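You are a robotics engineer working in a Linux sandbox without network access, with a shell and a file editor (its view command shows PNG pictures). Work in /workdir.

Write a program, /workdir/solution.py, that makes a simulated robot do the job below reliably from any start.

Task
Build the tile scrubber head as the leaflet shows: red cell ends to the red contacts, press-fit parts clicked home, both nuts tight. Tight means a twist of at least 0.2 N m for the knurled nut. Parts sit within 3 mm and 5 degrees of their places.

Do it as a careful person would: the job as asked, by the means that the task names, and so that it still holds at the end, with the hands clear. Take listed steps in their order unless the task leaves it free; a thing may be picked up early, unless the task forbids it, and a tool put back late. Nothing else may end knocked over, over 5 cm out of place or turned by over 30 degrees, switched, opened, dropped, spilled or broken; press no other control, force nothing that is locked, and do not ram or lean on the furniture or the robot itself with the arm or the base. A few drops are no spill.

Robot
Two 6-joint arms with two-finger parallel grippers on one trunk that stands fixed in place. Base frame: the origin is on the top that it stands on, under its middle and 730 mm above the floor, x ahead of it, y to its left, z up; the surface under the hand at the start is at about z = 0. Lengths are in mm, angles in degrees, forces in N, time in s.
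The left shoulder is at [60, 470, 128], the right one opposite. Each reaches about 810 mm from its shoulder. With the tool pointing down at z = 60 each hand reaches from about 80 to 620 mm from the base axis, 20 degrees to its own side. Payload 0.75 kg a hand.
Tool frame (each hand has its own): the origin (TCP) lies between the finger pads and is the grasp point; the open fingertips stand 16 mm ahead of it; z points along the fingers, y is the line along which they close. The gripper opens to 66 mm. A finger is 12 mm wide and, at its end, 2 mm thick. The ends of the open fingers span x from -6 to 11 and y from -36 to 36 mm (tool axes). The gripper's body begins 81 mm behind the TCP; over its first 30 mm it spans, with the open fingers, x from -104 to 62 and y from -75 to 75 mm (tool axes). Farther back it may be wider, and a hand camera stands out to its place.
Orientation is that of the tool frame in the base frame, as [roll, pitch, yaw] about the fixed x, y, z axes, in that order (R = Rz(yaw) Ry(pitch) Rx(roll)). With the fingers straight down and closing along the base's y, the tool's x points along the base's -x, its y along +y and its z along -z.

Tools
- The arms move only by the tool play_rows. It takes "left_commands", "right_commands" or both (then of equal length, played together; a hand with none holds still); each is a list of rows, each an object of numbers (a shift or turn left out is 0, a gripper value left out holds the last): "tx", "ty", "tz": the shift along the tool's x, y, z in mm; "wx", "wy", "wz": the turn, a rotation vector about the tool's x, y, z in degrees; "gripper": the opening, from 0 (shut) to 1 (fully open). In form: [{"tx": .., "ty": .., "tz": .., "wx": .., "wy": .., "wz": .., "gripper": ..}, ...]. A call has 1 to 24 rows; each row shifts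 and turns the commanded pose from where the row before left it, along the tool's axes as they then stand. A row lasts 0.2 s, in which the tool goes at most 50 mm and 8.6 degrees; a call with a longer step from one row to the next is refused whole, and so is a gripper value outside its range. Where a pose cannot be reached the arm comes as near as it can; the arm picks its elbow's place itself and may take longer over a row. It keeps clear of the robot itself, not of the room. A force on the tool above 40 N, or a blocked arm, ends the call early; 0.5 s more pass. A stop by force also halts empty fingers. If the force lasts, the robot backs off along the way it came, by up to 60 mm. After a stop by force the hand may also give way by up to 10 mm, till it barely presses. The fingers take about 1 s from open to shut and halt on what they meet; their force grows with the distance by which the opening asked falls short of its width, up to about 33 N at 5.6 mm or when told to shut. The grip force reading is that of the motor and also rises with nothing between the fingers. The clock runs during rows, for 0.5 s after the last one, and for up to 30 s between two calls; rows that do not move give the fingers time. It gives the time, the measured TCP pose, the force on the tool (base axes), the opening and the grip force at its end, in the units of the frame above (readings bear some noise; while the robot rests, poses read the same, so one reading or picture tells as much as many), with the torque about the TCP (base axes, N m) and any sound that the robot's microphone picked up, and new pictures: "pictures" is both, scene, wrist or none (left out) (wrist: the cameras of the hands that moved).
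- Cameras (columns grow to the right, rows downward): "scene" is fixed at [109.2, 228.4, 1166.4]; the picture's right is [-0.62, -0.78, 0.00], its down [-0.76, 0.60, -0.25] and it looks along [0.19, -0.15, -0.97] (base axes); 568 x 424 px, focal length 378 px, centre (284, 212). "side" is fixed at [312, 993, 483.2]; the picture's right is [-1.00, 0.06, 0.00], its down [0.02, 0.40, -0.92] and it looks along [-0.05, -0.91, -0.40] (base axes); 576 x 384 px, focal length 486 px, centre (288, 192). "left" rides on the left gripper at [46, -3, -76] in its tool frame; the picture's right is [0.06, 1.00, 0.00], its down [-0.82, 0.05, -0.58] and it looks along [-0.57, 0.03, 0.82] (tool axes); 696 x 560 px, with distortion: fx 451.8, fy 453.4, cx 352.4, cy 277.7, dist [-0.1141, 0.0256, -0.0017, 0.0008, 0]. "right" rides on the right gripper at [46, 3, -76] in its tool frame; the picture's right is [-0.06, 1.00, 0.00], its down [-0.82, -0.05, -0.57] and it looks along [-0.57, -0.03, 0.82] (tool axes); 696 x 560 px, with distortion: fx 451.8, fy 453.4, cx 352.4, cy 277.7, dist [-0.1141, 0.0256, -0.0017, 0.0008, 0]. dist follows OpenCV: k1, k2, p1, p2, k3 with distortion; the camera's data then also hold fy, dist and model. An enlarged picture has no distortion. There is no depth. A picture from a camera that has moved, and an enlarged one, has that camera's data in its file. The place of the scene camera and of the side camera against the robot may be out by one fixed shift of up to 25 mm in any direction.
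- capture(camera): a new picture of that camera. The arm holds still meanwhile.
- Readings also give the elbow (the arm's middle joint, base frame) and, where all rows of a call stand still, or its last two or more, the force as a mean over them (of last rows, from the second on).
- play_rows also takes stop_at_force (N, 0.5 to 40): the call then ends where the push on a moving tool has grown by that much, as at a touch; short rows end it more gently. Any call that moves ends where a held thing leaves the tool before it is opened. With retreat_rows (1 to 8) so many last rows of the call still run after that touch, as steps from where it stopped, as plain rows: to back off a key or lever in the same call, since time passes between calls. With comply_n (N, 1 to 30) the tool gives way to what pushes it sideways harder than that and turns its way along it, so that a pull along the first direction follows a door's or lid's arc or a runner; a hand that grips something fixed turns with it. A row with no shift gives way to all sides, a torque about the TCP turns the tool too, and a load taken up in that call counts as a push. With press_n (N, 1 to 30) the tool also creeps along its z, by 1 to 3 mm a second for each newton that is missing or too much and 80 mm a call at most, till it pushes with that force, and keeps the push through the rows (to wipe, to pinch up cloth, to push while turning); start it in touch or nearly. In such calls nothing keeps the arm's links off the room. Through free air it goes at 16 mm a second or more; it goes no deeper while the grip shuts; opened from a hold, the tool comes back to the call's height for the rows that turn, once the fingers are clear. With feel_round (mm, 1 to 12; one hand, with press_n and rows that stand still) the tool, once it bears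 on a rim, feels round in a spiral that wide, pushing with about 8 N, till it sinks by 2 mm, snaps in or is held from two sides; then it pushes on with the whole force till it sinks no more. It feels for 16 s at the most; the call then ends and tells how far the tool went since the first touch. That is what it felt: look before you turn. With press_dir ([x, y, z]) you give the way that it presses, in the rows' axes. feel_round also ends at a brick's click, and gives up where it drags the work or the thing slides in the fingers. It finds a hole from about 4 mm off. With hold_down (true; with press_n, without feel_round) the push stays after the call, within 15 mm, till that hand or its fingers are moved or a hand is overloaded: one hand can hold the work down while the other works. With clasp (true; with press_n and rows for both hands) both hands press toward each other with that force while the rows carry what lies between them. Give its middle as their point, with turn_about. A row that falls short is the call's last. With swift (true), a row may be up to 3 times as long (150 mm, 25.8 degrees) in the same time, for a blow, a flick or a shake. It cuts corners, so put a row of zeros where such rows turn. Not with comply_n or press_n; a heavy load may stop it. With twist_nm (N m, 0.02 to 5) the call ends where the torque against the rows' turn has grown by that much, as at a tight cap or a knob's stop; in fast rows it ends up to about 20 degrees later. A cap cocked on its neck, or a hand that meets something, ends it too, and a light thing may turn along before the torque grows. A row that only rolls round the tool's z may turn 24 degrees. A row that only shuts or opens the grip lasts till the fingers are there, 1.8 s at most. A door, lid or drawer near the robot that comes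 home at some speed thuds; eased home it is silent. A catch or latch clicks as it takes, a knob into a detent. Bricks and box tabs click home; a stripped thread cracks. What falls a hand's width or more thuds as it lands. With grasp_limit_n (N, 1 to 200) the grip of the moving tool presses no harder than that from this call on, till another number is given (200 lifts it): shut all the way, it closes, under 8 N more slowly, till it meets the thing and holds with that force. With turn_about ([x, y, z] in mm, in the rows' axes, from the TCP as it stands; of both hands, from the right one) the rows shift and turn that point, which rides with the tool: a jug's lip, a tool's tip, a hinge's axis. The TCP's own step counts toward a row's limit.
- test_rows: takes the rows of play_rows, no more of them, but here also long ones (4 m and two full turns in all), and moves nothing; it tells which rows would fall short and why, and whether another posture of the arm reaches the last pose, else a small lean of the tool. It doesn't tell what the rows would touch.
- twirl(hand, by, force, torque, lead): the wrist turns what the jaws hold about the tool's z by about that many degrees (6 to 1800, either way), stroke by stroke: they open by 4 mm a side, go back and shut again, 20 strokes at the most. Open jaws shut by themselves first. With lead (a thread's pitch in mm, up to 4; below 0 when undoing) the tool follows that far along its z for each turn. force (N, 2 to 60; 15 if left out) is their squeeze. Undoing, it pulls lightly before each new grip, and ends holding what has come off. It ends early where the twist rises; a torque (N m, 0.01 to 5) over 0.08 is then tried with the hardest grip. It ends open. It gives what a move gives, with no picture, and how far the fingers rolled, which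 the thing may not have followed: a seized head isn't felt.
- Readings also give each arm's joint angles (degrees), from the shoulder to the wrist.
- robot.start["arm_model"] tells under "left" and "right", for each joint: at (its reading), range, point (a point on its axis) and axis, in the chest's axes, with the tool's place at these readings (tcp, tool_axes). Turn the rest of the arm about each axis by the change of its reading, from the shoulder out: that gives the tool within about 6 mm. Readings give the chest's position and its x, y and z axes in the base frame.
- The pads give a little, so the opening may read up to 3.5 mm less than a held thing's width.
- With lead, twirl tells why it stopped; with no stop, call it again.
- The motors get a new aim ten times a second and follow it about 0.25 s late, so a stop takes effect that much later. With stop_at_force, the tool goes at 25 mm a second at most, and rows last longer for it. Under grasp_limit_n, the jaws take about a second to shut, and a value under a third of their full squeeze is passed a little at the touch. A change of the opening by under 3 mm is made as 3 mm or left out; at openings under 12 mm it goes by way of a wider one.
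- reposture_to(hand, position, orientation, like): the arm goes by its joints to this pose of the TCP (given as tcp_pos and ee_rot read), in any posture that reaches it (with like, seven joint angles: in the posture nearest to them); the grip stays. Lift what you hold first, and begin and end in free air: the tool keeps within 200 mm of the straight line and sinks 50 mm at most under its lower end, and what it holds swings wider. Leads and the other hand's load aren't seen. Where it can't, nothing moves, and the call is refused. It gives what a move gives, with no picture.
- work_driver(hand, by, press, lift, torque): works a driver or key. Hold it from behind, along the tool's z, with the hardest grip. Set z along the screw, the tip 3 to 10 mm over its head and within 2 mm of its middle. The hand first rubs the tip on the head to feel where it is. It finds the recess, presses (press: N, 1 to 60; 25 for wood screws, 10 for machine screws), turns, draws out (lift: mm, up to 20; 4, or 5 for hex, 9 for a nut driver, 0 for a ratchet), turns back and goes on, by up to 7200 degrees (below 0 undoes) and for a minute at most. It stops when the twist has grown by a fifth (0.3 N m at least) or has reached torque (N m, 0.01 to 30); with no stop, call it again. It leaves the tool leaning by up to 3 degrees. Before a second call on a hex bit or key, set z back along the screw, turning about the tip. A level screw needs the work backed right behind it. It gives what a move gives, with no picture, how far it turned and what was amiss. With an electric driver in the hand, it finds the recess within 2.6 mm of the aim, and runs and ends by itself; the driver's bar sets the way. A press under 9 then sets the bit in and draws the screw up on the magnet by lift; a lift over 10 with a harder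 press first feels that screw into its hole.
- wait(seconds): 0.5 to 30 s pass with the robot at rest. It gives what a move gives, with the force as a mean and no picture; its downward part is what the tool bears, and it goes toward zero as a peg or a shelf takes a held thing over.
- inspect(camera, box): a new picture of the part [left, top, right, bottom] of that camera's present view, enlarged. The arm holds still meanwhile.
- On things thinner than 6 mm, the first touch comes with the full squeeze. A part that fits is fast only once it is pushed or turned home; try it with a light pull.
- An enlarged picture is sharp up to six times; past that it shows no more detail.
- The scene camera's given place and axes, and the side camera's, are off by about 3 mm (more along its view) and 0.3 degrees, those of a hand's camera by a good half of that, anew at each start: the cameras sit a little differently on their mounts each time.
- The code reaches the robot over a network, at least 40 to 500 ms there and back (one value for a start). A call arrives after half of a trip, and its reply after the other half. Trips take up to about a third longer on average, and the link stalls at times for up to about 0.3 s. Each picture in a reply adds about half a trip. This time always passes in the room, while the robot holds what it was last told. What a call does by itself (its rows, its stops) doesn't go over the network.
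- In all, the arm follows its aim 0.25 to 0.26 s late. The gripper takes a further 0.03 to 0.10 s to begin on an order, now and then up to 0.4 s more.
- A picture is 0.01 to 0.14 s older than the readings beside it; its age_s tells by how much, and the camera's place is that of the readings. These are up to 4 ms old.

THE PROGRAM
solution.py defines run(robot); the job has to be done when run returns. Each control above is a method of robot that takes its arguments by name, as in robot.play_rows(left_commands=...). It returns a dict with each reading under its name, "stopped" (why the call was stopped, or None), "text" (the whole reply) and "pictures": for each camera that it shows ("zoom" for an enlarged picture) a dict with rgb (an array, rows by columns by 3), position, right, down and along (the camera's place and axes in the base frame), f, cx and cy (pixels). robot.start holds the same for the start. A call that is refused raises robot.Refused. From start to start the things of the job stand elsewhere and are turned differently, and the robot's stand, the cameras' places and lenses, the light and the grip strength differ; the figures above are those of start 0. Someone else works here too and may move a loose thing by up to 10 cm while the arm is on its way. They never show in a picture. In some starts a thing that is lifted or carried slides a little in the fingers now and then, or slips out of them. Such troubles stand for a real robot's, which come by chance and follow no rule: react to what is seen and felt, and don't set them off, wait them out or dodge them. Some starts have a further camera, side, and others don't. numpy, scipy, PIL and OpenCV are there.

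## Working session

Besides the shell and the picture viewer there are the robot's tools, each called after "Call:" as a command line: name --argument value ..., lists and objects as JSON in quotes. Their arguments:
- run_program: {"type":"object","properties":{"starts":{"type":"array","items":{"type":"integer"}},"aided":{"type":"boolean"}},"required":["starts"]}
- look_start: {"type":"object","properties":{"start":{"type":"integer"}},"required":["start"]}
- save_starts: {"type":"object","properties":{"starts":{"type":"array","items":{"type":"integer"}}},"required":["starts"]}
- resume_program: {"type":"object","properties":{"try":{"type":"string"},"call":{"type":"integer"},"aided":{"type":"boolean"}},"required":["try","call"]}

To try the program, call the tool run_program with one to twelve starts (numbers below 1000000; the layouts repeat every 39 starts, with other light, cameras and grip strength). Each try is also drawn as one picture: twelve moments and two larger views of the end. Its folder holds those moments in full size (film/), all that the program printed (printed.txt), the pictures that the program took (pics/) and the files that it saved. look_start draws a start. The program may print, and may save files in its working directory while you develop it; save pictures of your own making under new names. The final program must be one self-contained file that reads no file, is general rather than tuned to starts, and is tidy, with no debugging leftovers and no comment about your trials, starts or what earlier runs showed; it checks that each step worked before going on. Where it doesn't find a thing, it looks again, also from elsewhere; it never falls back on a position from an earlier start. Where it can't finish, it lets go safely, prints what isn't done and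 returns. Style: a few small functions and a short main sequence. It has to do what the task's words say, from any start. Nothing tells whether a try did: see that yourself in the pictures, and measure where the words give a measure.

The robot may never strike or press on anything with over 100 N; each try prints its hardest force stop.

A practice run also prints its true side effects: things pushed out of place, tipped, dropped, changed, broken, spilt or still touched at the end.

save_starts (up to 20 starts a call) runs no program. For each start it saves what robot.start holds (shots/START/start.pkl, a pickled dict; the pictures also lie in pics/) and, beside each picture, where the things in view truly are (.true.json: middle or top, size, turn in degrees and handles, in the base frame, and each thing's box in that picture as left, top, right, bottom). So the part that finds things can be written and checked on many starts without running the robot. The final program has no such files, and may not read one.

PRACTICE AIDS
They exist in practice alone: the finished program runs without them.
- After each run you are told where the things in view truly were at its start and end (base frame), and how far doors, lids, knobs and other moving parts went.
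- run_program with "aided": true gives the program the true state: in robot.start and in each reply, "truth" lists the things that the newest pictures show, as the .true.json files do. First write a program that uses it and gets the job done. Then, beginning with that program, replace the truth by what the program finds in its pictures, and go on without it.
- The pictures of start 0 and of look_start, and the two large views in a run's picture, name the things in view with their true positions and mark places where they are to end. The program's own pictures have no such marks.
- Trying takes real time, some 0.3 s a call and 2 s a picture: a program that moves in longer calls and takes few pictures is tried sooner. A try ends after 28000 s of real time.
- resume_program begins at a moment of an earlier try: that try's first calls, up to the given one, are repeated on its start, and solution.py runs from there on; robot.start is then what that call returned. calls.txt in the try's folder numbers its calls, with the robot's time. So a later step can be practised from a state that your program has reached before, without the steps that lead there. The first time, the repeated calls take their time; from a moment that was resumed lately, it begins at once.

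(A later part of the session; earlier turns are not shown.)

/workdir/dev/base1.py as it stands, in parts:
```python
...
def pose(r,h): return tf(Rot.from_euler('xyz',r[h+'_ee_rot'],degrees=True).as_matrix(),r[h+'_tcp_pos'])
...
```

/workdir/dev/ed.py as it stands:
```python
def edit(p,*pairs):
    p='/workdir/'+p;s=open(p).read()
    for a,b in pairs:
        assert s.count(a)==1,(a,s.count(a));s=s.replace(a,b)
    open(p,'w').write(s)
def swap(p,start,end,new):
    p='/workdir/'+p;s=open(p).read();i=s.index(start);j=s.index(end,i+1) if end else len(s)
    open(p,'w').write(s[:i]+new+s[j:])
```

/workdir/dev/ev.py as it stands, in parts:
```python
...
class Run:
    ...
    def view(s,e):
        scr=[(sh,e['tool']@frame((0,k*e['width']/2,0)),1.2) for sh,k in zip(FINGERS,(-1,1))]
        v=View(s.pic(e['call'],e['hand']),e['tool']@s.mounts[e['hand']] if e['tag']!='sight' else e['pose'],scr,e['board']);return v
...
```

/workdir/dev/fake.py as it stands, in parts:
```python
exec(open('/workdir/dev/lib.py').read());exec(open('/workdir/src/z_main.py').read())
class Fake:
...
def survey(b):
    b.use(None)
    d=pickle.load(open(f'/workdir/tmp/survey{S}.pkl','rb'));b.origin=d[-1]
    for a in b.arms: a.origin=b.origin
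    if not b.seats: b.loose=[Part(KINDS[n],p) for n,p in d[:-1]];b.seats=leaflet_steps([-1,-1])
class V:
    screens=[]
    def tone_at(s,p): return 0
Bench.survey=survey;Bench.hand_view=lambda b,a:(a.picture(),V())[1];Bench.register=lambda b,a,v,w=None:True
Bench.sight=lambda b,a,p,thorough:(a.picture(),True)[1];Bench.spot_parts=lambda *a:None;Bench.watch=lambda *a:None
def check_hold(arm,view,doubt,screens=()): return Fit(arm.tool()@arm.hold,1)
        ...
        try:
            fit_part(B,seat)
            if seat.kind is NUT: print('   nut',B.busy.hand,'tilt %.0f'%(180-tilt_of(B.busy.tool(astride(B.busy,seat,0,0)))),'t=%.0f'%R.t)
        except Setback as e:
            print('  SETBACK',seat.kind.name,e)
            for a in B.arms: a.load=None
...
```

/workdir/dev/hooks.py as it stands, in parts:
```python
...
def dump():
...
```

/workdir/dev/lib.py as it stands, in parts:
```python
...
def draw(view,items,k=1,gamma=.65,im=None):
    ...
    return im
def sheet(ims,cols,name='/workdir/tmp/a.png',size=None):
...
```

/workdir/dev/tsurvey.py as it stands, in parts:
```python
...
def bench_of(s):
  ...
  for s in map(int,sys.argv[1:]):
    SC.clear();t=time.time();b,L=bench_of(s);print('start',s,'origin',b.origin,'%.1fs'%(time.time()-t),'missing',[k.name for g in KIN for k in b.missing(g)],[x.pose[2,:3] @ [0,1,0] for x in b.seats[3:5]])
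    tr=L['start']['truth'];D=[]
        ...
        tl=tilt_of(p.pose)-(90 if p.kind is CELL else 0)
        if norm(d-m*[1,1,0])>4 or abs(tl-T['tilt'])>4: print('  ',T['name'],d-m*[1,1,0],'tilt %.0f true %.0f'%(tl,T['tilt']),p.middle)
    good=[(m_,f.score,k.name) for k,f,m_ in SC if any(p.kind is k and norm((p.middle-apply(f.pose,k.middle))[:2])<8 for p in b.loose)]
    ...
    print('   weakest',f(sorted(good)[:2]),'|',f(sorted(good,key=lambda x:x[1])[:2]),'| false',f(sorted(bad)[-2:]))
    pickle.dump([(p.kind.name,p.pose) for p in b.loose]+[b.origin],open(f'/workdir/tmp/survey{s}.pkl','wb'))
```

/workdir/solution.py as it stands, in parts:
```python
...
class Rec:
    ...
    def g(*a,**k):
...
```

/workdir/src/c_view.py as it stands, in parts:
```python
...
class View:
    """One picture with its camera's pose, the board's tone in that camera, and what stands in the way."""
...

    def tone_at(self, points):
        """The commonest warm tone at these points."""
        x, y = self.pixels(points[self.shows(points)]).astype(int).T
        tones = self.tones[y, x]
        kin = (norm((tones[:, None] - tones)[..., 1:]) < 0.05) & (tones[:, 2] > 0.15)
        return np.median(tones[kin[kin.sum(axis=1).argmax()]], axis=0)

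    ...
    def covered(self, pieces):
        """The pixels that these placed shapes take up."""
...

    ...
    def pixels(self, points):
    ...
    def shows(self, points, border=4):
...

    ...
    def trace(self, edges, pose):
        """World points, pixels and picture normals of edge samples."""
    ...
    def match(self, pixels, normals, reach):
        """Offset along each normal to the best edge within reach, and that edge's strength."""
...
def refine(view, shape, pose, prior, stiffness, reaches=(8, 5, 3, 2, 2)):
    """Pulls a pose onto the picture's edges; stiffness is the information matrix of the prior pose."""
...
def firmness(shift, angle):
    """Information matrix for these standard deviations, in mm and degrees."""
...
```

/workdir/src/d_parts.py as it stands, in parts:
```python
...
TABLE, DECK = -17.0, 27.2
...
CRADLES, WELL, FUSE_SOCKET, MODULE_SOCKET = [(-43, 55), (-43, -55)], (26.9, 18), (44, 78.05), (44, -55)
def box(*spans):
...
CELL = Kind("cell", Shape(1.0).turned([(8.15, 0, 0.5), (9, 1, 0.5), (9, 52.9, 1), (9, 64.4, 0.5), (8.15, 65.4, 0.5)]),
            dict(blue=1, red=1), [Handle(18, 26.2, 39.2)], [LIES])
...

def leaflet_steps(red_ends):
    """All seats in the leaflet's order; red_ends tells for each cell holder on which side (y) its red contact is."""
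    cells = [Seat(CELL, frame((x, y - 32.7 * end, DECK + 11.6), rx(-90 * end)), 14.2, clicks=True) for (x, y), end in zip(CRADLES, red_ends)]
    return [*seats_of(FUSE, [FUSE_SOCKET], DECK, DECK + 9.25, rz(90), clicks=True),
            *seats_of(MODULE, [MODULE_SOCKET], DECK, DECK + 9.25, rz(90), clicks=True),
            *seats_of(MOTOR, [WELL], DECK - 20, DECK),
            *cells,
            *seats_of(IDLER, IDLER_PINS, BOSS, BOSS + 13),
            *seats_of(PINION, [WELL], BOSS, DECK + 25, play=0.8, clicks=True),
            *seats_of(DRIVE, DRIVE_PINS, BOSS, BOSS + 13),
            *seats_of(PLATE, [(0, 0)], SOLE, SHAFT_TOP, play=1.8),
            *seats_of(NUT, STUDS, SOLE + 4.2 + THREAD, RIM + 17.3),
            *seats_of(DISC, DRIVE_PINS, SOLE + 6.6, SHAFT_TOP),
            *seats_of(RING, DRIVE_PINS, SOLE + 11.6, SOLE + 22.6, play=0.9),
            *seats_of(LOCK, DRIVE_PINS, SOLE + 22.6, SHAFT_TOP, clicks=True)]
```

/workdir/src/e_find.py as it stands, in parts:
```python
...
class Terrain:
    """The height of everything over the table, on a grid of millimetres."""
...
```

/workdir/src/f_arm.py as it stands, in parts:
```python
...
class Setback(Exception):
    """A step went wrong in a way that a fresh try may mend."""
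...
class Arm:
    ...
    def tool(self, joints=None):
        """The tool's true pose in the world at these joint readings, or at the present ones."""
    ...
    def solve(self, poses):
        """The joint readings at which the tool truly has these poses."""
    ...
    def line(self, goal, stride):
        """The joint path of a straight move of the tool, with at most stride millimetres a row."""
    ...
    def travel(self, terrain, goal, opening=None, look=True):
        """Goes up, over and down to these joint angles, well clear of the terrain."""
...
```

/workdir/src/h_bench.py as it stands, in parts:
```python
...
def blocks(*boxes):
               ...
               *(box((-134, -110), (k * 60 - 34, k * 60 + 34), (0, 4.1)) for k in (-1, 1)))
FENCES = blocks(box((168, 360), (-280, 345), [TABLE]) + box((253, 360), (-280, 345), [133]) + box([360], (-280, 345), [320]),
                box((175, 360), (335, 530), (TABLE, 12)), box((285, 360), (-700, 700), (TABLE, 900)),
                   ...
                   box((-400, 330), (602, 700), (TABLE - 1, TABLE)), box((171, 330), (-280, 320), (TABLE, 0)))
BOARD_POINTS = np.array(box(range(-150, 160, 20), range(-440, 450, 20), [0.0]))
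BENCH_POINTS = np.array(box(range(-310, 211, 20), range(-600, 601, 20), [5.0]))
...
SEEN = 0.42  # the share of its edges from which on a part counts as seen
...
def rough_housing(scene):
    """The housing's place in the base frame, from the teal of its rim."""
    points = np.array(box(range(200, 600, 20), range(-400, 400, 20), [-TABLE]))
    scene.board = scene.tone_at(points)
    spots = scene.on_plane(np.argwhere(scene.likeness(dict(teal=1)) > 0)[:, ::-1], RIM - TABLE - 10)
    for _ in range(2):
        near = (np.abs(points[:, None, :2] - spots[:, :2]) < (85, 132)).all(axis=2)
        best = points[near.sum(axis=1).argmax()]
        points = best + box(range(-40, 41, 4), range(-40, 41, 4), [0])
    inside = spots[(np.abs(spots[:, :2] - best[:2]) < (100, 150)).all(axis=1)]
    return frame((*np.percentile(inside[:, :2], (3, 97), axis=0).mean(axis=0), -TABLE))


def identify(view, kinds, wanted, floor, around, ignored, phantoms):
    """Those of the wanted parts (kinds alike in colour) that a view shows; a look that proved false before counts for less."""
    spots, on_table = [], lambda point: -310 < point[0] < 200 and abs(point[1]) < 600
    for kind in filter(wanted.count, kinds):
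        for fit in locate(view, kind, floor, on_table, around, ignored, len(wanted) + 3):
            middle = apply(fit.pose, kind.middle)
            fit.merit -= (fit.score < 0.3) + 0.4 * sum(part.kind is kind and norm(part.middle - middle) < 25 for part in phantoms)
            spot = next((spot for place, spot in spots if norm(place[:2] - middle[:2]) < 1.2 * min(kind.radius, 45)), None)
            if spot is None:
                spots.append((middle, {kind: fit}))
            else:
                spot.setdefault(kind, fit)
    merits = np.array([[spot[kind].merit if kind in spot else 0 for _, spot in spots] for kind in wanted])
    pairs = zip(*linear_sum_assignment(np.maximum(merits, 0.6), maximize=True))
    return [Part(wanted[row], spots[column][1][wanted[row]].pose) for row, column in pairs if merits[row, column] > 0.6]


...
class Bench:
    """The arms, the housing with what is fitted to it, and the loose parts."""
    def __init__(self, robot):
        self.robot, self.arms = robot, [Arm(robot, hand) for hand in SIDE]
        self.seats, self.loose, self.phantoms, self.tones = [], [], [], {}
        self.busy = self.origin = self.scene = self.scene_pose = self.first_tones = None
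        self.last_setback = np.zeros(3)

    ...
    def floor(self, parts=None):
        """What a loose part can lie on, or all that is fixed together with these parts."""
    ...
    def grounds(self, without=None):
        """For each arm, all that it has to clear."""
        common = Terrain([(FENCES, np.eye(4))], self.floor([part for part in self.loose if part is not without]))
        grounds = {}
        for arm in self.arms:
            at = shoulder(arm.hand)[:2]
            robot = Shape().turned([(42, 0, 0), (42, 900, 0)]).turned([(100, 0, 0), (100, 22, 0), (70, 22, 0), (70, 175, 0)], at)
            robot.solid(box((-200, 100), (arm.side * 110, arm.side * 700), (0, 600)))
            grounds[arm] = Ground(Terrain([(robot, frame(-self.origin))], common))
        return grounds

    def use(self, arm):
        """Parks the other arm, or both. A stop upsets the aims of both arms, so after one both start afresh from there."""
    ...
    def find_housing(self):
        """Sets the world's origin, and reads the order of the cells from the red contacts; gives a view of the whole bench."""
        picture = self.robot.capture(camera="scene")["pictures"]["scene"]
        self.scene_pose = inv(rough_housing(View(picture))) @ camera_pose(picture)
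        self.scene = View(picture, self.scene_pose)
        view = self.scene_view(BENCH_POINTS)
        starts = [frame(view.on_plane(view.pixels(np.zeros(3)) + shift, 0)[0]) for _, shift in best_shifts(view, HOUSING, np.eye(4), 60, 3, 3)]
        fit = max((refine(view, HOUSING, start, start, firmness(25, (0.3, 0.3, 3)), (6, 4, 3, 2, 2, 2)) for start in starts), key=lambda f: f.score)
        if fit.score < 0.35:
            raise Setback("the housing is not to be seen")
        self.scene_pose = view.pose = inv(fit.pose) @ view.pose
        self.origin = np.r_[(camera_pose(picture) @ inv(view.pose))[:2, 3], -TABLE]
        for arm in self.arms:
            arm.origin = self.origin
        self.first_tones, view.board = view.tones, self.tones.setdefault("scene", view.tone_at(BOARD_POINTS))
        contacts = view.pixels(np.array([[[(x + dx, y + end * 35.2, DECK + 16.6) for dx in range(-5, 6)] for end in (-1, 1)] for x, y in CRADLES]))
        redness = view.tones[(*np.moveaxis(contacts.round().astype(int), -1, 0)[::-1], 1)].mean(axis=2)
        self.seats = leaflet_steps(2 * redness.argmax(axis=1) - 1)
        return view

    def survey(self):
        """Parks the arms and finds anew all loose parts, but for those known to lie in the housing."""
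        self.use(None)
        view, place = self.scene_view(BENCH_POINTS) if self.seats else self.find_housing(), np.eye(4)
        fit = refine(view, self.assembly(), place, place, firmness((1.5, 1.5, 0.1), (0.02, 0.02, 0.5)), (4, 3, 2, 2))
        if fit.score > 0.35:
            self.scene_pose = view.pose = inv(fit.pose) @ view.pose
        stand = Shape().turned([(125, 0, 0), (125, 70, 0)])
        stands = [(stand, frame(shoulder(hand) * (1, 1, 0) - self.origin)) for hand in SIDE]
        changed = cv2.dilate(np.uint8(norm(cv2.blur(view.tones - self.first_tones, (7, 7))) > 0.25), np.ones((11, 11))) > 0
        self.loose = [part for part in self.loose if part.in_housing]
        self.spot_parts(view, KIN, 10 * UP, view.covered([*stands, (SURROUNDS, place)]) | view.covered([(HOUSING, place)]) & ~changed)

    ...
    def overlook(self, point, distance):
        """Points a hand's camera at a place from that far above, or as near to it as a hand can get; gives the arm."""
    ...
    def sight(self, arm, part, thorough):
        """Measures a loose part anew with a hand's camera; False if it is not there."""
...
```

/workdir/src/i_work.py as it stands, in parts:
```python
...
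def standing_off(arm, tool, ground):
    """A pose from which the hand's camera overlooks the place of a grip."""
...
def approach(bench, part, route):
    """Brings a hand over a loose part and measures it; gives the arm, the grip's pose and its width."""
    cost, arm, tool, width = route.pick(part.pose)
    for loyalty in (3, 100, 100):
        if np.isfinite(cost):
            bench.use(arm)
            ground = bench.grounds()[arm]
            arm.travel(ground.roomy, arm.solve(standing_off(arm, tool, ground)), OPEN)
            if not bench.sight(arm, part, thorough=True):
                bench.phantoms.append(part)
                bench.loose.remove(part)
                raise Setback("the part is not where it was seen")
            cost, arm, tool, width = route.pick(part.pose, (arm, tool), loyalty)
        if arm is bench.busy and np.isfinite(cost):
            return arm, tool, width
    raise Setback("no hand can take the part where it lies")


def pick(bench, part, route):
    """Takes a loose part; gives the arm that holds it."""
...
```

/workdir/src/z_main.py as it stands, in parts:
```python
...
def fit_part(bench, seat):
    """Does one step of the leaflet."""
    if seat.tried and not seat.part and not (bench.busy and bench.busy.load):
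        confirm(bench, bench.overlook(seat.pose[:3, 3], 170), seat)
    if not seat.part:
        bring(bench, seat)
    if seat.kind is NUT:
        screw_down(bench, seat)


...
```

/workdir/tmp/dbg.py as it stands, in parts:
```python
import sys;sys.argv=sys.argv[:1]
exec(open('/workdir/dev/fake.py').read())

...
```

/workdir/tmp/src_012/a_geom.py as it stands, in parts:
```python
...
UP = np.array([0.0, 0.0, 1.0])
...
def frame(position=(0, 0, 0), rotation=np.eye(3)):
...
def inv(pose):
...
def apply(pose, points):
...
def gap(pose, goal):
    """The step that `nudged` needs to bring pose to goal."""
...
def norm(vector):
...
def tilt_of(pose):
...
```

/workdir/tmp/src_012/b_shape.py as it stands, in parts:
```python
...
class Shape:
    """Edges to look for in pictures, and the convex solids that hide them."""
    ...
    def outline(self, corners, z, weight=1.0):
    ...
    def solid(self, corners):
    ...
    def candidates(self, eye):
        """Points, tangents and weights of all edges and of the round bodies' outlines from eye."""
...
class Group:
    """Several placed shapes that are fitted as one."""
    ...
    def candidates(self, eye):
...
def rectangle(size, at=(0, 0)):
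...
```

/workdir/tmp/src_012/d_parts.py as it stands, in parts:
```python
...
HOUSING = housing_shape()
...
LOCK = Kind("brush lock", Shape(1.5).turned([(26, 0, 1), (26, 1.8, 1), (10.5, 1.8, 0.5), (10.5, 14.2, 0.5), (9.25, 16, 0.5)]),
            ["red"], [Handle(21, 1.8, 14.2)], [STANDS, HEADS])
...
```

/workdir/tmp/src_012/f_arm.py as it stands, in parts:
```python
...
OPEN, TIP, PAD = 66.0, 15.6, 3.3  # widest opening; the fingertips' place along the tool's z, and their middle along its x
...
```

```bash
cd /workdir && python3 - <<'E'
exec(open('/workdir/dev/ed.py').read())
edit('src/h_bench.py',
('fit.merit -= (fit.score < 0.3) + 0.4','fit.merit -= 0.3 * (fit.score < SEEN) + 0.4'),
('np.maximum(merits, 0.6)','np.maximum(merits, 0.7)'),('merits[row, column] > 0.6]','merits[row, column] > 0.7]'))
edit('dev/fake.py',("Bench.spot_parts=lambda *a:None;","Bench.spot_parts=lambda *a:None;Bench.find=lambda *a:None;"),("        except Setback as e:","        except (Setback,ValueError) as e:"))
E
(OMP_NUM_THREADS=1 python3 dev/fake.py 0 1 2 3 4 > tmp/o1.txt 2>&1 &  OMP_NUM_THREADS=1 python3 dev/fake.py 5 6 7 8 9 > tmp/o2.txt 2>&1; wait); head -52 tmp/o1.txt | cut -c1-170; cat tmp/o1.txt tmp/o2.txt | grep -E "START|SETBACK|RANGE|ELBOW|end t|nut (left|right)|outlook|Error|line " | cut -c1-150 | head -70
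```

```text
START 0
  pick fuse tilt 90 at [112. 172.   7.]: left w20 tooltilt 0 inhand 90 q [34. 41. 64.  0. 75. 61.] cost 27.2
     -> stage tilt 90 tooltilt 0 [ 77.  43.  63.   0.  73. -13.] t=60 cpu 2
  pick fuse tilt 90 at [-212.  -60.  -10.]: right w20 tooltilt 37 inhand 52 q [ 78.  53.  55.  -8. 110. -13.] cost 18.3
     -> stage tilt 0 tooltilt 53 [ 94.  20. 125. -84.  46. 133.] t=86 cpu 3
  pick fuse tilt 0 at [-212.  -60.   -4.]: left w14 tooltilt 0 inhand 0 q [77. 44. 61. -0. 76. 17.] cost 0.0
     -> seat tooltilt 0 [ 46.  41.  58.  -0.  81. 136.] t=119 cpu 4
  pick control module tilt 1 at [141.  -4.  13.]: left w22 tooltilt 30 inhand 30 q [ 37.  60.  32.  24.  69. 124.] cost 9.3
     -> seat tooltilt 30 [ 47.  47.  51.  23.  61. 130.] t=152 cpu 4
  pick motor tilt 90 at [136. 346.  14.]: left w28 tooltilt 0 inhand 90 q [ 13.  30.  82.  -0.  67. 114.] cost 20.5
     -> stage tilt 90 tooltilt 0 [ 76.  43.  63.  -0.  74. 106.] t=181 cpu 6
  pick motor tilt 90 at [-212.  -60.   -3.]: right w28 tooltilt 60 inhand 30 q [ 97.  23. 127. -93.  53. 144.] cost 13.5
     -> seat tooltilt 30 [  61.   41.   65.  -26.   55. -122.] t=215 cpu 7
  pick cell tilt 90 at [-123.   60.   13.]: left w18 tooltilt 0 inhand 90 q [ 63.  27.  89.  -0.  65. -27.] cost 1.5
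     -> seat tooltilt 0 [ 55.  34.  72.   0.  75. -35.] t=247 cpu 8
  pick cell tilt 90 at [-123.  -60.   13.]: right w18 tooltilt 0 inhand 90 q [ 63.  28.  86.  -0.  66. -27.] cost 1.5
     -> seat tooltilt 0 [ 56.  35.  69.   0.  76. -34.] t=286 cpu 9
  pick idler gear tilt 0 at [138. 249.   7.]: left w16 tooltilt 0 inhand 0 q [  25.   37.   70.   -0.   73. -127.] cost 1.2
     -> seat tooltilt 0 [  54.   45.   47.    0.   88. -126.] t=322 cpu 10
  pick idler gear tilt 0 at [ 60. 335.   7.]: left w16 tooltilt 8 inhand 8 q [ 19.  15. 107.  -1.  50.   6.] cost 1.9
     -> seat tooltilt 7 [55. 48. 43.  1. 82. -5.] t=347 cpu 11
  pick pinion tilt 0 at [112. 431.   8.]: left w17 tooltilt 7 inhand 8 q [ 4. 30. 84.  1. 73.  6.] cost 3.2
     -> seat tooltilt 8 [  54.   45.   49.   -6.   82. -126.] t=370 cpu 12
  pick drive gear tilt 0 at [ 63. 175.  25.]: left w12 tooltilt 0 inhand 0 q [36. 32. 76.  0. 72. -7.] cost 0.0
     -> seat tooltilt 0 [ 51.  37.  59.  -0.  84. -54.] t=405 cpu 13
  pick drive gear tilt 0 at [ 63. 258.  25.]: left w12 tooltilt 22 inhand 22 q [ 30.  40.  66.  -5.  96. -13.] cost 1.8
     -> seat tooltilt 23 [ 53.  45.  49.  14.  69. 140.] t=428 cpu 14
  pick sole plate tilt 0 at [-129.  372.   12.]: left w6 tooltilt 8 inhand 8 q [ 22.  -7. 137.   2.  57.  14.] cost 0.4
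     -> seat tooltilt 8 [  57.   45.   45.   -6.   86. -123.] t=456 cpu 15
  pick knurled nut tilt 0 at [-157. -173.    7.]: right w26 tooltilt 0 inhand 0 q [ 60.  10. 116.  -0.  54. -45.] cost 0.3
     -> seat tooltilt 0 [  60.   43.   47.    0.   90. -135.] t=488 cpu 16
   nut right tilt 0 t=602
  pick knurled nut tilt 0 at [ -2. 434.   7.]: left w26 tooltilt 15 inhand 15 q [  -2.   12.  115.   13.   63. -135.] cost 2.6
     -> seat tooltilt 15 [51. 45. 44. -1. 76.  6.] t=619 cpu 17
   nut left tilt 11 t=741
  pick driving disc tilt 0 at [ -70. -215.    8.]: right w40 tooltilt 23 inhand 22 q [39. 26. 94.  9. 81. 21.] cost 4.6
     -> seat tooltilt 22 [ 54.  47.  43.  14.  73. 141.] t=762 cpu 19
  pick driving disc tilt 17 at [-164. -379.    7.]: right w40 tooltilt 5 inhand 15 q [ 35. -18. 148.  -6.  51.  24.] cost 3.2
     -> seat tooltilt 15 [  55.   28.   75.  -11.   66. -136.] t=789 cpu 20
  pick brush ring tilt 0 at [  81. -216.   15.]: right w22 tooltilt 15 inhand 15 q [36. 45. 56.  2. 94.  6.] cost 1.6
     -> seat tooltilt 15 [  59.   47.   38.  -10.   84. -136.] t=820 cpu 21
  pick brush ring tilt 0 at [ 119. -372.   15.]: right w22 tooltilt 0 inhand 0 q [14. 35. 73. -0. 72. 74.] cost 0.0
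     -> seat tooltilt 0 [ 54.  30.  67.  -0.  83. -51.] t=850 cpu 21
  pick brush lock tilt 0 at [-19. 188.   8.]: left w21 tooltilt 0 inhand 0 q [41. 21. 99. -0. 60. -4.] cost 0.0
     -> seat tooltilt 0 [ 51.  37.  56.  -0.  87. -39.] t=880 cpu 22
  pick brush lock tilt 0 at [-123.  140.    8.]: left w21 tooltilt 22 inhand 22 q [ 65.  26.  93. -15.  78. -35.] cost 2.1
     -> seat tooltilt 23 [ 53.  44.  45.  14.  73. 141.] t=909 cpu 23
Traceback (most recent call last):
  File "/workdir/dev/fake.py", line 67, in <module>
    for seat in B.seats: B.overlook(seat.pose[:3,3],170)
                         ~~~~~~~~~~^^^^^^^^^^^^^^^^^^^^^
  File "/workdir/src/h_bench.py", line 265, in overlook
START 0
   nut right tilt 0 t=602
   nut left tilt 11 t=741
  File "/workdir/dev/fake.py", line 67, in <module>
  File "/workdir/src/h_bench.py", line 265, in overlook
START 5
   nut right tilt 0 t=557
   nut left tilt 11 t=696
  File "/workdir/dev/fake.py", line 67, in <module>
  File "/workdir/src/h_bench.py", line 265, in overlook
```

```bash
cd /workdir && python3 - <<'E'
exec(open('/workdir/dev/ed.py').read())
edit('src/z_main.py',('bench.overlook(seat.pose[:3, 3], 170)','bench.overlook(seat.pose[:3, 3] + seat.depth * UP, 190)'))
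edit('dev/fake.py',("    for seat in B.seats: B.overlook(seat.pose[:3,3],170)\n",""),
("            fit_part(B,seat)\n","""            fit_part(B,seat)
            if S in (0,1):
                p=seat.pose[:3,3]+seat.depth*UP;a=B.overlook(p,190);print('   outlook %s %.0f tilt %.0f'%(seat.kind.name,norm(apply(a.tool()@a.mount,190*UP)-p),180-tilt_of(a.tool()@a.mount)))
"""))
E
(OMP_NUM_THREADS=1 python3 dev/fake.py 0 1 2 3 4 > tmp/o1.txt 2>&1 &  OMP_NUM_THREADS=1 python3 dev/fake.py 5 6 7 8 9 > tmp/o2.txt 2>&1; wait); cat tmp/o1.txt tmp/o2.txt | grep -E "START|SETBACK|RANGE|ELBOW|end t|nut (left|right)|outlook|Error|line " | cut -c1-150 | paste -sd'|' | tr -s ' ' | cut -c1-3500
```

```text
START 0| outlook fuse 0 tilt 25| outlook control module 0 tilt 40| outlook motor 0 tilt 35| outlook cell 0 tilt 20| outlook cell 0 tilt 25| outlook idler gear 0 tilt 30| outlook idler gear 0 tilt 35| outlook pinion 0 tilt 30| outlook drive gear 0 tilt 25| outlook drive gear 0 tilt 40| outlook sole plate 0 tilt 35| outlook knurled nut 0 tilt 30| nut right tilt 0 t=664| outlook knurled nut 0 tilt 40| nut left tilt 11 t=819| outlook driving disc 0 tilt 45| outlook driving disc 0 tilt 25| outlook brush ring 0 tilt 45| outlook brush ring 0 tilt 25| outlook brush lock 0 tilt 25| outlook brush lock 0 tilt 40| end t=1069 calls 410 cpu 27|START 1| outlook fuse 0 tilt 30| outlook control module 0 tilt 20| outlook motor 0 tilt 35| outlook cell 0 tilt 20| outlook cell 0 tilt 20| outlook idler gear 0 tilt 35| outlook idler gear 0 tilt 40| outlook pinion 0 tilt 35| outlook drive gear 0 tilt 30| outlook drive gear 0 tilt 20| outlook sole plate 0 tilt 40| outlook knurled nut 0 tilt 25| nut right tilt 0 t=701| outlook knurled nut 0 tilt 35| nut right tilt 4 t=848| outlook driving disc 0 tilt 35| outlook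 driving disc 0 tilt 25| outlook brush ring 0 tilt 35| outlook brush ring 0 tilt 25| outlook brush lock 0 tilt 30| outlook brush lock 0 tilt 25| end t=1088 calls 420 cpu 27|START 2| nut left tilt 0 t=609| nut left tilt 10 t=800| SETBACK brush lock no hand can take the part where it lies| end t=990 calls 385 cpu 26|START 3| nut left tilt 0 t=599| nut left tilt 12 t=796| end t=1026 calls 398 cpu 27|START 4| nut right tilt 0 t=647| nut left tilt 9 t=785| end t=1015 calls 394 cpu 23|START 5| nut right tilt 0 t=557| nut left tilt 11 t=696| end t=923 calls 364 cpu 22|START 6| SETBACK motor min() iterable argument is empty| nut right tilt 0 t=546| nut left tilt 13 t=685| end t=907 calls 354 cpu 22|START 7| nut right tilt 0 t=558| nut right tilt 2 t=735| end t=958 calls 371 cpu 22|START 8| nut right tilt 0 t=528| nut left tilt 14 t=667| end t=889 calls 348 cpu 20|START 9| nut left tilt 0 t=567| nut left tilt 12 t=707| end t=927 calls 362 cpu 23
```

```bash
cd /workdir && cat > tmp/t1.py <<'E'
__name__='x'
exec(open('/workdir/dev/tsurvey.py').read())
b,L=bench_of(2)
print([t for t in L['start']['truth'] if 'lock' in t['name']])
v=View(L['mosaic'],b.scene_pose,board=b.tones['scene']);ims=[]
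for p in b.loose:
  if p.kind is LOCK:
    print(p.middle,tilt_of(p.pose))
    x,y=v.pixels(p.middle).astype(int);c=lambda im,k=1:cv2.resize(im[max(0,y-90)*k:(y+90)*k,max(0,x-90)*k:(x+90)*k],(400,400),interpolation=cv2.INTER_CUBIC)
    ims+=[c(draw(v,[])),c(draw(v,[(p.kind.shape,p.pose) for p in b.loose],k=2),2)]
sheet(ims,4)
E
python3 tmp/t1.py | cut -c1-600
```

```text
[{'name': 'brush lock', 'centre': [532.0, 185.0, 25.0], 'size': [52.0, 52.0, 16.0], 'yaw': -90.0, 'tilt': 0, 'foot_top_z': [17.0, 33.0]}]
[137.23 180.66   8.  ] 9.2743557084027e-06
[176.25 257.34   5.89] 40.20242694539618
```

View /workdir/tmp/a.png

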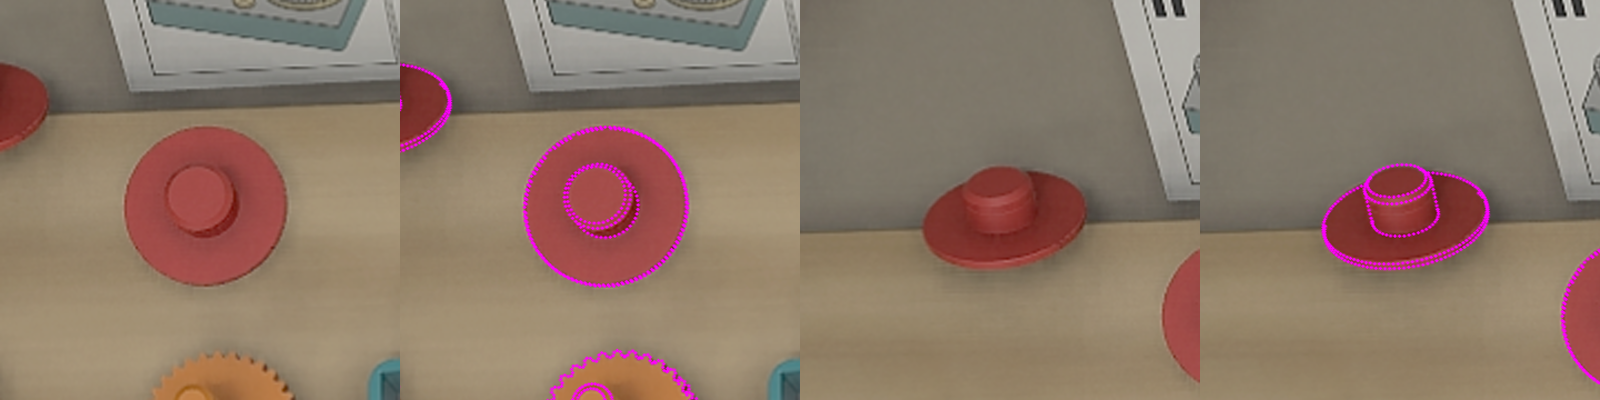

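```bash
cd /workdir && cat > tmp/t1.py <<'E'
__name__='x'
exec(open('/workdir/dev/tsurvey.py').read())
Bench.spot_parts=lambda *a:None
ims=[]
for s in range(10):
    b,L=bench_of(s)
    v=View(L['mosaic'],b.scene_pose,board=b.tones['scene'])
    Y,X=np.meshgrid(np.arange(600,-600,-.75),np.arange(235,135,-1.))
    P=np.stack([X,Y,np.full_like(X,0)],-1);px=v.pixels(P).astype(np.float32)
    im=cv2.remap(draw(v,[]),px,None,cv2.INTER_LINEAR)
    for y in range(-500,600,100): cv2.putText(im,str(y),(int((600-y)/.75),97),0,.35,(0,0,255))
    cv2.putText(im,'s%d'%s,(3,14),0,.5,(0,255,255));ims.append(im)
sheet(ims,1)
E
python3 tmp/t1.py | cut -c1-600
```

```text
(no output)
```

View /workdir/tmp/a.png

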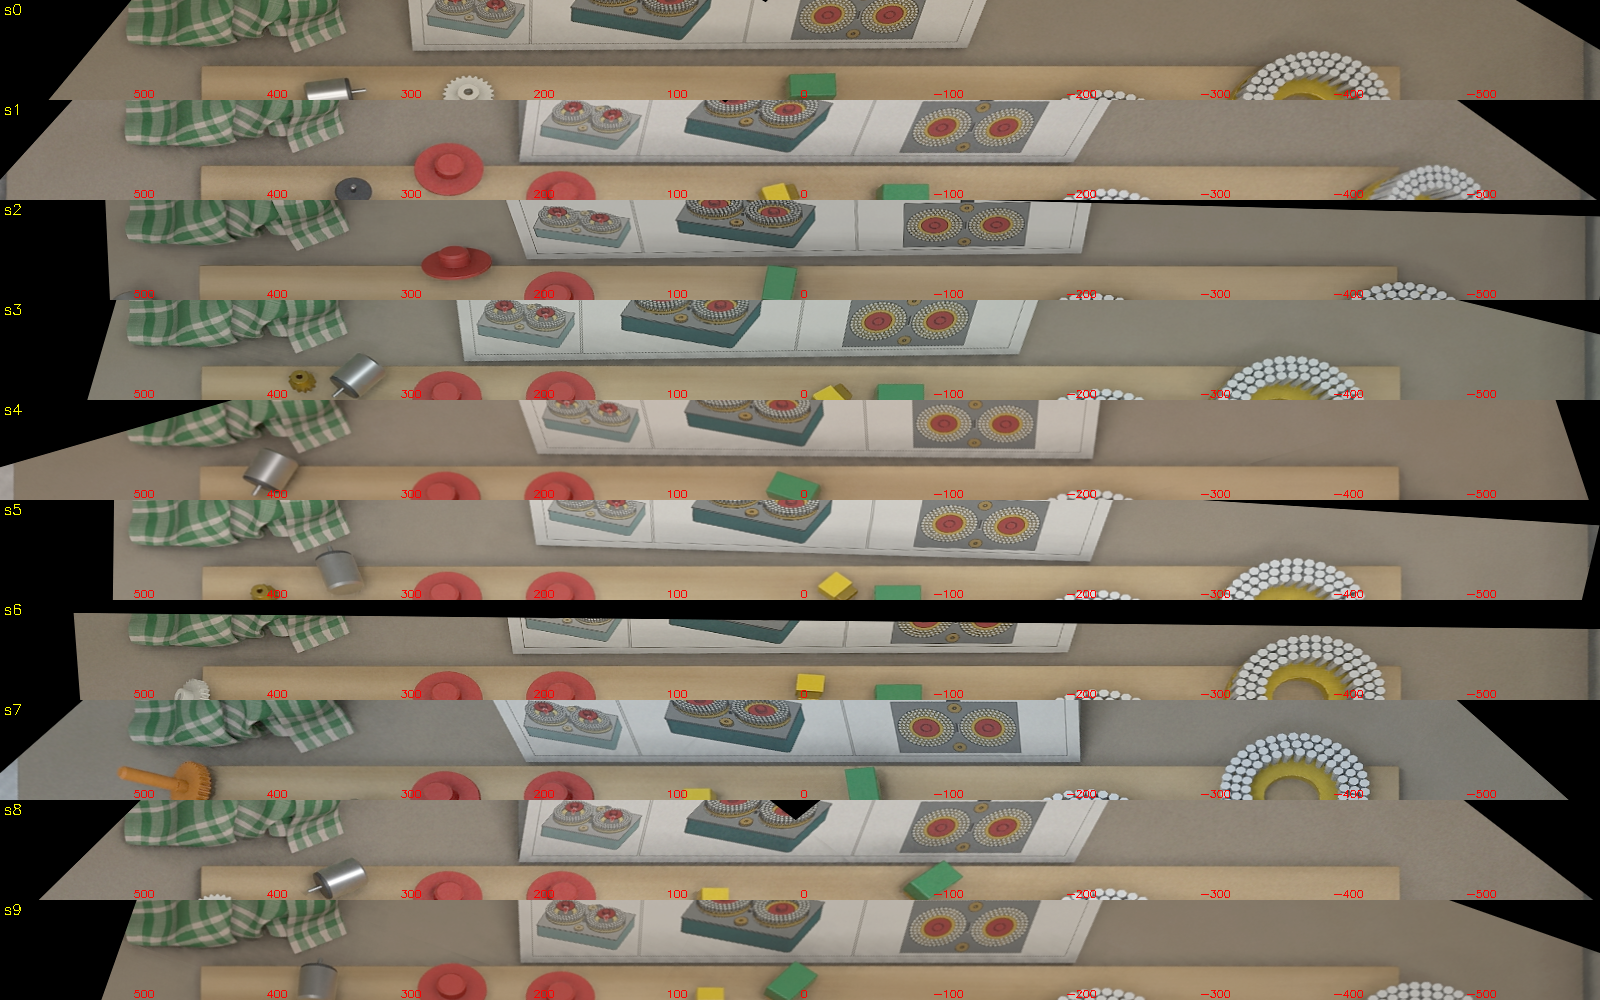

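```bash
cd /workdir && python3 - <<'E'
exec(open('/workdir/dev/ed.py').read())
swap('src/h_bench.py','FENCES = blocks(','BOARD_POINTS','''LEAFLET = blocks(box((168, 360), (-222, 222), [TABLE]) + box((253, 360), (-222, 222), [133]) + box([360], (-222, 222), [320]))
FENCES = blocks(box((180, 360), (335, 530), (TABLE, 12)), box((285, 360), (-700, 700), (TABLE, 900)), box((-520, 360), (-700, -603), (TABLE, 900)))
SURROUNDS = blocks(box((215, 330), (-700, 700), (TABLE, 0)), box((-400, 330), (-700, -598), (TABLE, 0)), box((-400, 330), (602, 700), (TABLE - 1, TABLE)))
''')
edit('src/h_bench.py',
('-310 < point[0] < 200','-310 < point[0] < 210'),
('self.busy = self.origin = self.scene = self.scene_pose = self.first_tones = None','self.busy = self.origin = self.leaflet = self.scene = self.scene_pose = self.first_tones = None'),
('Terrain([(FENCES, np.eye(4))], self.floor(','Terrain([(FENCES, np.eye(4)), self.leaflet], self.floor('),
('''        contacts = view.pixels(np.array([[[(x + dx, y + end * 35.2, DECK + 16.6) for dx in range(-5, 6)] for end in (-1, 1)] for x, y in CRADLES]))
        redness = view.tones[(*np.moveaxis(contacts.round().astype(int), -1, 0)[::-1], 1)].mean(axis=2)
        self.seats = leaflet_steps(2 * redness.argmax(axis=1) - 1)
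''','''        self.leaflet, self.seats = (LEAFLET, leaflet_place(view)), leaflet_steps(red_ends(view))
'''),
('view.covered([*stands, (SURROUNDS, place)])','view.covered([*stands, (SURROUNDS, place), self.leaflet])'),
('"""Sets the world\'s origin, and reads the order of the cells from the red contacts; gives a view of the whole bench."""','"""Sets the world\'s origin at the housing and lists its seats; gives a view of the whole bench."""'),
('''def identify(''','''def leaflet_place(view):
    """Where the leaflet stands behind the board: the lightest stretch of its width."""
    places = np.arange(-450, 451, 5)
    lightness = view.tones_at(np.array([[(x, y, 0) for x in range(174, 200)] for y in places]))[..., 0].max(axis=1)
    return frame((0, places[42 + np.convolve(lightness, np.ones(85), "valid").argmax()], 0))


def red_ends(view):
    """For each cell holder, the side (along y) of its red contact."""
    contacts = np.array([[[(x + dx, y + end * 35.2, DECK + 16.6) for dx in range(-5, 6)] for end in (-1, 1)] for x, y in CRADLES])
    return 2 * view.tones_at(contacts)[..., 1].mean(axis=2).argmax(axis=1) - 1


def identify('''),
('view.tone_at(BOARD_POINTS))\n        self.leaflet','view.commonest_tone(BOARD_POINTS))\n        self.leaflet'),
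('view.tone_at(BOARD_POINTS))\n                seen','view.commonest_tone(BOARD_POINTS))\n                seen'),
('scene.tone_at(points)','scene.commonest_tone(points)'))
edit('src/c_view.py',('''    def tone_at(self, points):
        """The commonest warm tone at these points."""
        x, y = self.pixels(points[self.shows(points)]).astype(int).T
        tones = self.tones[y, x]
''','''    def tones_at(self, points):
        x, y = np.moveaxis(np.clip(self.pixels(points).round(), 0, self.size - 1).astype(int), -1, 0)
        return self.tones[y, x]

    def commonest_tone(self, points):
        """The commonest warm tone at these points."""
        tones = self.tones_at(points[self.shows(points)])
'''))
edit('src/d_parts.py',('def leaflet_steps(red_ends):','def leaflet_steps(red_sides):'),('order; red_ends tells','order; red_sides tells'),('zip(CRADLES, red_ends)','zip(CRADLES, red_sides)'))
edit('src/i_work.py',('''    cost, arm, tool, width = route.pick(part.pose)
    for loyalty in (3, 100, 100):
        if np.isfinite(cost):
            bench.use(arm)
            ground = bench.grounds()[arm]
            arm.travel(ground.roomy, arm.solve(standing_off(arm, tool, ground)), OPEN)
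            if not bench.sight(arm, part, thorough=True):
                bench.phantoms.append(part)
                bench.loose.remove(part)
                raise Setback("the part is not where it was seen")
            cost, arm, tool, width = route.pick(part.pose, (arm, tool), loyalty)
        if arm is bench.busy and np.isfinite(cost):
            return arm, tool, width
''','''    cost, arm, tool, width = route.pick(part.pose)
    for loyalty in (3, 100):
        planned = np.isfinite(cost)
        if planned:
            bench.use(arm)
            ground = bench.grounds()[arm]
            arm.travel(ground.roomy, arm.solve(standing_off(arm, tool, ground)), OPEN)
        else:
            arm = bench.overlook(part.middle, 190)
        if not bench.sight(arm, part, thorough=True):
            bench.phantoms.append(part)
            bench.loose.remove(part)
            raise Setback("the part is not where it was seen")
        cost, arm, tool, width = route.pick(part.pose, (arm, tool), loyalty)
        if planned and arm is bench.busy and np.isfinite(cost):
            return arm, tool, width
'''))
edit('dev/fake.py',('def tone_at','def commonest_tone'),("b.origin=d[-1]\n","b.origin=d[-1];b.leaflet=LEAFLET,d.pop(0)\n"))
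edit('dev/tsurvey.py',("pickle.dump([(p.kind","pickle.dump([b.leaflet[1]]+[(p.kind"),("[x.pose[2,:3] @ [0,1,0] for x in b.seats[3:5]]","[int(x.pose[2,1]) for x in b.seats[3:5]],'leaflet',b.leaflet[1][1,3]"),("        if norm(d-m*","        if p.kind is not CELL and norm(d-m*[1,1,0])>4 or p.kind is not CELL and abs(tl-T['tilt'])>4: print('  ',T['name'],d-m*[1,1,0],'tilt %.0f true %.0f'%(tl,T['tilt']),p.middle)\n        if 0 and norm(d-m*"))
E
(OMP_NUM_THREADS=1 python3 dev/tsurvey.py 0 1 2 3 4 > tmp/o1.txt 2>&1 &  OMP_NUM_THREADS=1 python3 dev/tsurvey.py 5 6 7 8 9 > tmp/o2.txt 2>&1; wait); cat tmp/o1.txt tmp/o2.txt | cut -c1-180 | head -40;  OMP_NUM_THREADS=1 python3 dev/fake.py 2 | tail -7 | cut -c1-170
```

```text
start 0 origin [392.89   5.12  17.  ] 25.0s missing [] [1, 1] leaflet 80.0
   battery cell [0.15 0.13 0.1 ] tilt 0 true 5 [-122.54   59.9    13.1 ]
   weakest motor m1.43 s0.63 cell m1.50 s0.75 | pinion m1.78 s0.58 e gear m1.59 s0.59 | false motor m0.61 s0.39 motor m0.70 s0.22
start 1 origin [395.49 -41.86  17.  ] 25.0s missing [] [1, 1] leaflet -5.0
   brush ring [-1.31  3.71  4.47] tilt 13 true 17 [ 103.06 -453.46   17.47]
   brush ring [-1.31  3.71  4.47] tilt 13 true 17 [ 103.06 -453.46   17.47]
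   battery cell [-0.01  0.04  0.1 ] tilt 0 true 5 [-122.63   59.87   13.1 ]
   weakest h ring m1.30 s0.48 motor m1.36 s0.63 | h ring m1.30 s0.48 pinion m1.61 s0.52 | false motor m0.59 s0.39 motor m0.68 s0.21
start 2 origin [391.37   7.85  17.  ] 25.2s missing [] [1, 1] leaflet 0.0
   driving disc [-1.68 -3.8   0.65] tilt 1 true 0 [ -71.58 -216.68    8.65]
   brush ring [ 0.16 -4.32 -0.5 ] tilt 0 true 0 [  80.26 -217.2    14.5 ]
   driving disc [-1.75 -5.31  0.71] tilt 1 true 0 [ -71.64 -363.2     8.71]
   brush ring [ 0.6  -7.7   0.57] tilt 1 true 0 [  91.7  -448.58   15.57]
   control module [ 3.32 -1.39  3.51] tilt 16 true 0 [148.42  14.72  16.51]
   control module [ 3.32 -1.39  3.51] tilt 16 true 0 [148.42  14.72  16.51]
   weakest ed nut m1.43 s0.67 r gear m1.47 s0.56 | h ring m1.77 s0.56 r gear m1.47 s0.56 | false motor m0.41 s0.24 r gear m0.42 s0.30
start 3 origin [396.89   1.46  17.  ] 21.9s missing [] [1, 1] leaflet 40.0
   motor [ 8.58 -8.18  0.  ] tilt 90 true 90 [157.99 325.63  14.  ]
   battery cell [0.06 0.17 0.1 ] tilt 0 true 5 [-122.53   59.98   13.1 ]
   weakest motor m1.22 s0.52 cell m1.50 s0.74 | motor m1.22 s0.52 pinion m1.66 s0.56 | false motor m0.38 s0.25 r gear m0.49 s0.30
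start 4 origin [397.98  15.83  17.  ] 23.3s missing [] [1, 1] leaflet -10.0
   pinion [-1.08 -1.02  1.89] tilt 90 true 104 [119.97 466.5   -7.11]
   pinion [-1.08 -1.02  1.89] tilt 90 true 104 [119.97 466.5   -7.11]
   battery cell [ 0.03 -0.21  0.1 ] tilt 0 true 5 [-122.93   60.31   13.1 ]
   weakest motor m1.28 s0.59 pinion m1.39 s0.48 | pinion m1.39 s0.48 e gear m1.45 s0.52 | false motor m0.44 s0.30 module m0.53 s0.48
start 5 origin [390.42  -0.26  17.  ] 24.1s missing ['motor'] [1, 1] leaflet -15.0
  none for motor
   battery cell [0.64 0.36 0.1 ] tilt -0 true 5 [-122.37   60.1    13.1 ]
   weakest e gear m1.44 s0.54 e gear m1.50 s0.56 | e gear m1.44 s0.54 pinion m1.77 s0.56 | false h lock m0.54 s0.52 motor m0.80 s0.38
start 6 origin [399.17  -0.29  17.  ] 25.6s missing ['motor'] [1, 1] leaflet 10.0
  none for motor
   battery cell [0.43 0.62 0.1 ] tilt 0 true 5 [-122.39   60.2    13.1 ]
   weakest r gear m1.43 s0.48 cell m1.54 s0.78 | r gear m1.43 s0.48 e gear m1.69 s0.58 | false r gear m0.53 s0.44 motor m0.61 s0.40
start 7 origin [390.74 -45.78  17.  ] 23.8s missing [] [1, 1] leaflet 5.0
   battery cell [ 0.4  -0.04  0.1 ] tilt -0 true 5 [-122.36   60.29   13.1 ]
   weakest e gear m1.33 s0.58 module m1.36 s0.64 | e gear m1.58 s0.57 e gear m1.33 s0.58 | false r gear m0.53 s0.45 h lock m0.56 s0.53
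start 8 origin [403.67  -1.29  17.  ] 23.2s missing [] [1, 1] leaflet -5.0
   battery cell [0.27 0.14 0.1 ] tilt 0 true 5 [-122.45   59.83   13.1 ]
   weakest motor m1.24 s0.53 module m1.47 s0.72 | motor m1.24 s0.53 pinion m1.67 s0.57 | false g disc m0.45 s0.35 motor m0.70 s0.42
start 9 origin [405.26   8.99  17.  ] 22.8s missing ['motor'] [1, 1] leaflet 0.0
  pick brush ring tilt 1 at [  92. -449.   16.]: right w22 tooltilt 1 inhand 0 q [ 6. 26. 87. -1. 66. 67.] cost 0.0
     -> seat tooltilt 0 [ 56.  33.  63.   0.  85. -34.] t=912 cpu 21
  pick brush lock tilt 1 at [138. 182.   8.]: left w21 tooltilt 1 inhand 0 q [  31.   44.   59.   -1.   77. -119.] cost 0.0
     -> seat tooltilt 0 [50. 36. 58.  0. 86. 35.] t=943 cpu 22
  pick brush lock tilt 36 at [177. 260.   5.]: left w21 tooltilt 14 inhand 45 q [  27.   43.   62.  -14.   74. -138.] cost 15.7
     -> seat tooltilt 45 [  66.   31.   78.  -41.   40. -119.] t=979 cpu 23
 end t=1042 calls 405 cpu 24
```

```bash
cd /workdir && python3 - <<'E'
exec(open('/workdir/dev/ed.py').read())
swap('src/h_bench.py','FENCES = blocks(','BOARD_POINTS','''CLOTH = box((185, 360), (335, 530), (TABLE, 8))
FENCES = blocks(CLOTH, box((285, 360), (-700, 700), (TABLE, 900)), box((-520, 360), (-700, -603), (TABLE, 900)))
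SURROUNDS = blocks(CLOTH, box((215, 330), (-700, 700), (TABLE, 0)), box((-400, 330), (-700, -598), (TABLE, 0)),
                   box((-400, 330), (602, 700), (TABLE - 1, TABLE)))
''')
edit('dev/tsurvey.py',("        if 0 and norm(d-m*[1,1,0])>4 or abs","        if 0 and abs"))
E
cat > tmp/t1.py <<'E'
__name__='x'
exec(open('/workdir/dev/tsurvey.py').read())
Bench.spot_parts=lambda *a:None
I=np.eye(4);ims=[]
for s in range(10):
    b,L=bench_of(s)
    v=View(L['mosaic'],b.scene_pose,board=b.tones['scene'])
    B=Shape(4).outline(rectangle((329,898),(4,0)),0).solid(box((-160,168.5),(-449,449),(TABLE,0)))
    G=Group([(HOUSING,I),(B,I)])
    fs=[refine(v,G,st,I,firmness(25,(.3,.3,3)),(12,8,6,4,3,2,2)) for st in [I]]
    f=fs[0];v.pose=inv(f.pose)@v.pose
    out=[]
    for a,c in (((168.5,-440),(168.5,440)),((-160.5,-440),(-160.5,440)),((-150,449),(160,449)),((-150,-449),(160,-449))):
        S=Shape(3).line([*a,0],[*c,0]);e=S.candidates(v.pose[:3,3]);P,px,n=v.trace(e,I);o,st=v.match(px,n,6)
        d=np.array([abs(a[0]==c[0]),abs(a[1]==c[1]),0.]);k=((v.pixels(P+d)-px)*n).sum(1);g=st>.3
        out.append('%.1f(%d%%)'%(np.median((o/k)[g]) if g.any() else 99,100*g.mean()))
    print(s,'%.2f'%f.score,gap(I,f.pose),out,'cam z err %.1f'%(v.pose[2,3]+17-L['park']['pictures']['scene']['position'][2]))
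E
python3 tmp/t1.py | cut -c1-200
```

```text
0 0.74 [ 0.24  0.04  0.27 -0.02 -0.36 -0.01] ['0.1(99%)', '0.7(65%)', '0.2(66%)', '-0.7(100%)'] cam z err -9.5
1 0.70 [ 0.36  0.01  0.01  0.02 -0.39 -0.02] ['0.2(94%)', '0.6(73%)', '0.7(60%)', '-0.9(92%)'] cam z err -7.0
2 0.76 [-1.8  -0.32 12.11 -0.24 -1.03 -0.05] ['0.0(96%)', '0.3(100%)', '0.5(100%)', '-0.4(88%)'] cam z err -21.0
3 0.75 [ 0.29 -0.01  0.12 -0.03 -0.35 -0.  ] ['0.2(96%)', '0.6(77%)', '0.4(93%)', '-0.8(100%)'] cam z err -4.9
4 0.73 [ 0.75  0.37 -1.45  0.36 -0.42  0.11] ['0.1(95%)', '0.2(75%)', '0.8(100%)', '-1.8(78%)'] cam z err -7.6
5 0.74 [ 0.51 -0.15 -0.67 -0.16 -0.43 -0.03] ['0.0(95%)', '0.3(99%)', '1.0(95%)', '-1.0(85%)'] cam z err -13.6
6 0.73 [ 0.2  -0.1   0.36 -0.2  -0.35 -0.06] ['0.2(99%)', '0.8(69%)', '0.1(98%)', '-0.4(100%)'] cam z err -15.3
7 0.73 [ 0.28  0.01  0.16  0.09 -0.38  0.01] ['0.2(100%)', '0.8(72%)', '0.5(77%)', '-0.1(100%)'] cam z err -17.6
8 0.70 [-0.11  0.39  1.17  0.07 -0.28  0.01] ['0.3(99%)', '0.9(69%)', '0.1(91%)', '-1.0(91%)'] cam z err -19.6
9 0.73 [ 0.97 -0.38 -1.76 -0.1  -0.45 -0.05] ['0.2(99%)', '0.2(83%)', '1.8(54%)', '-0.9(90%)'] cam z err -5.8
```

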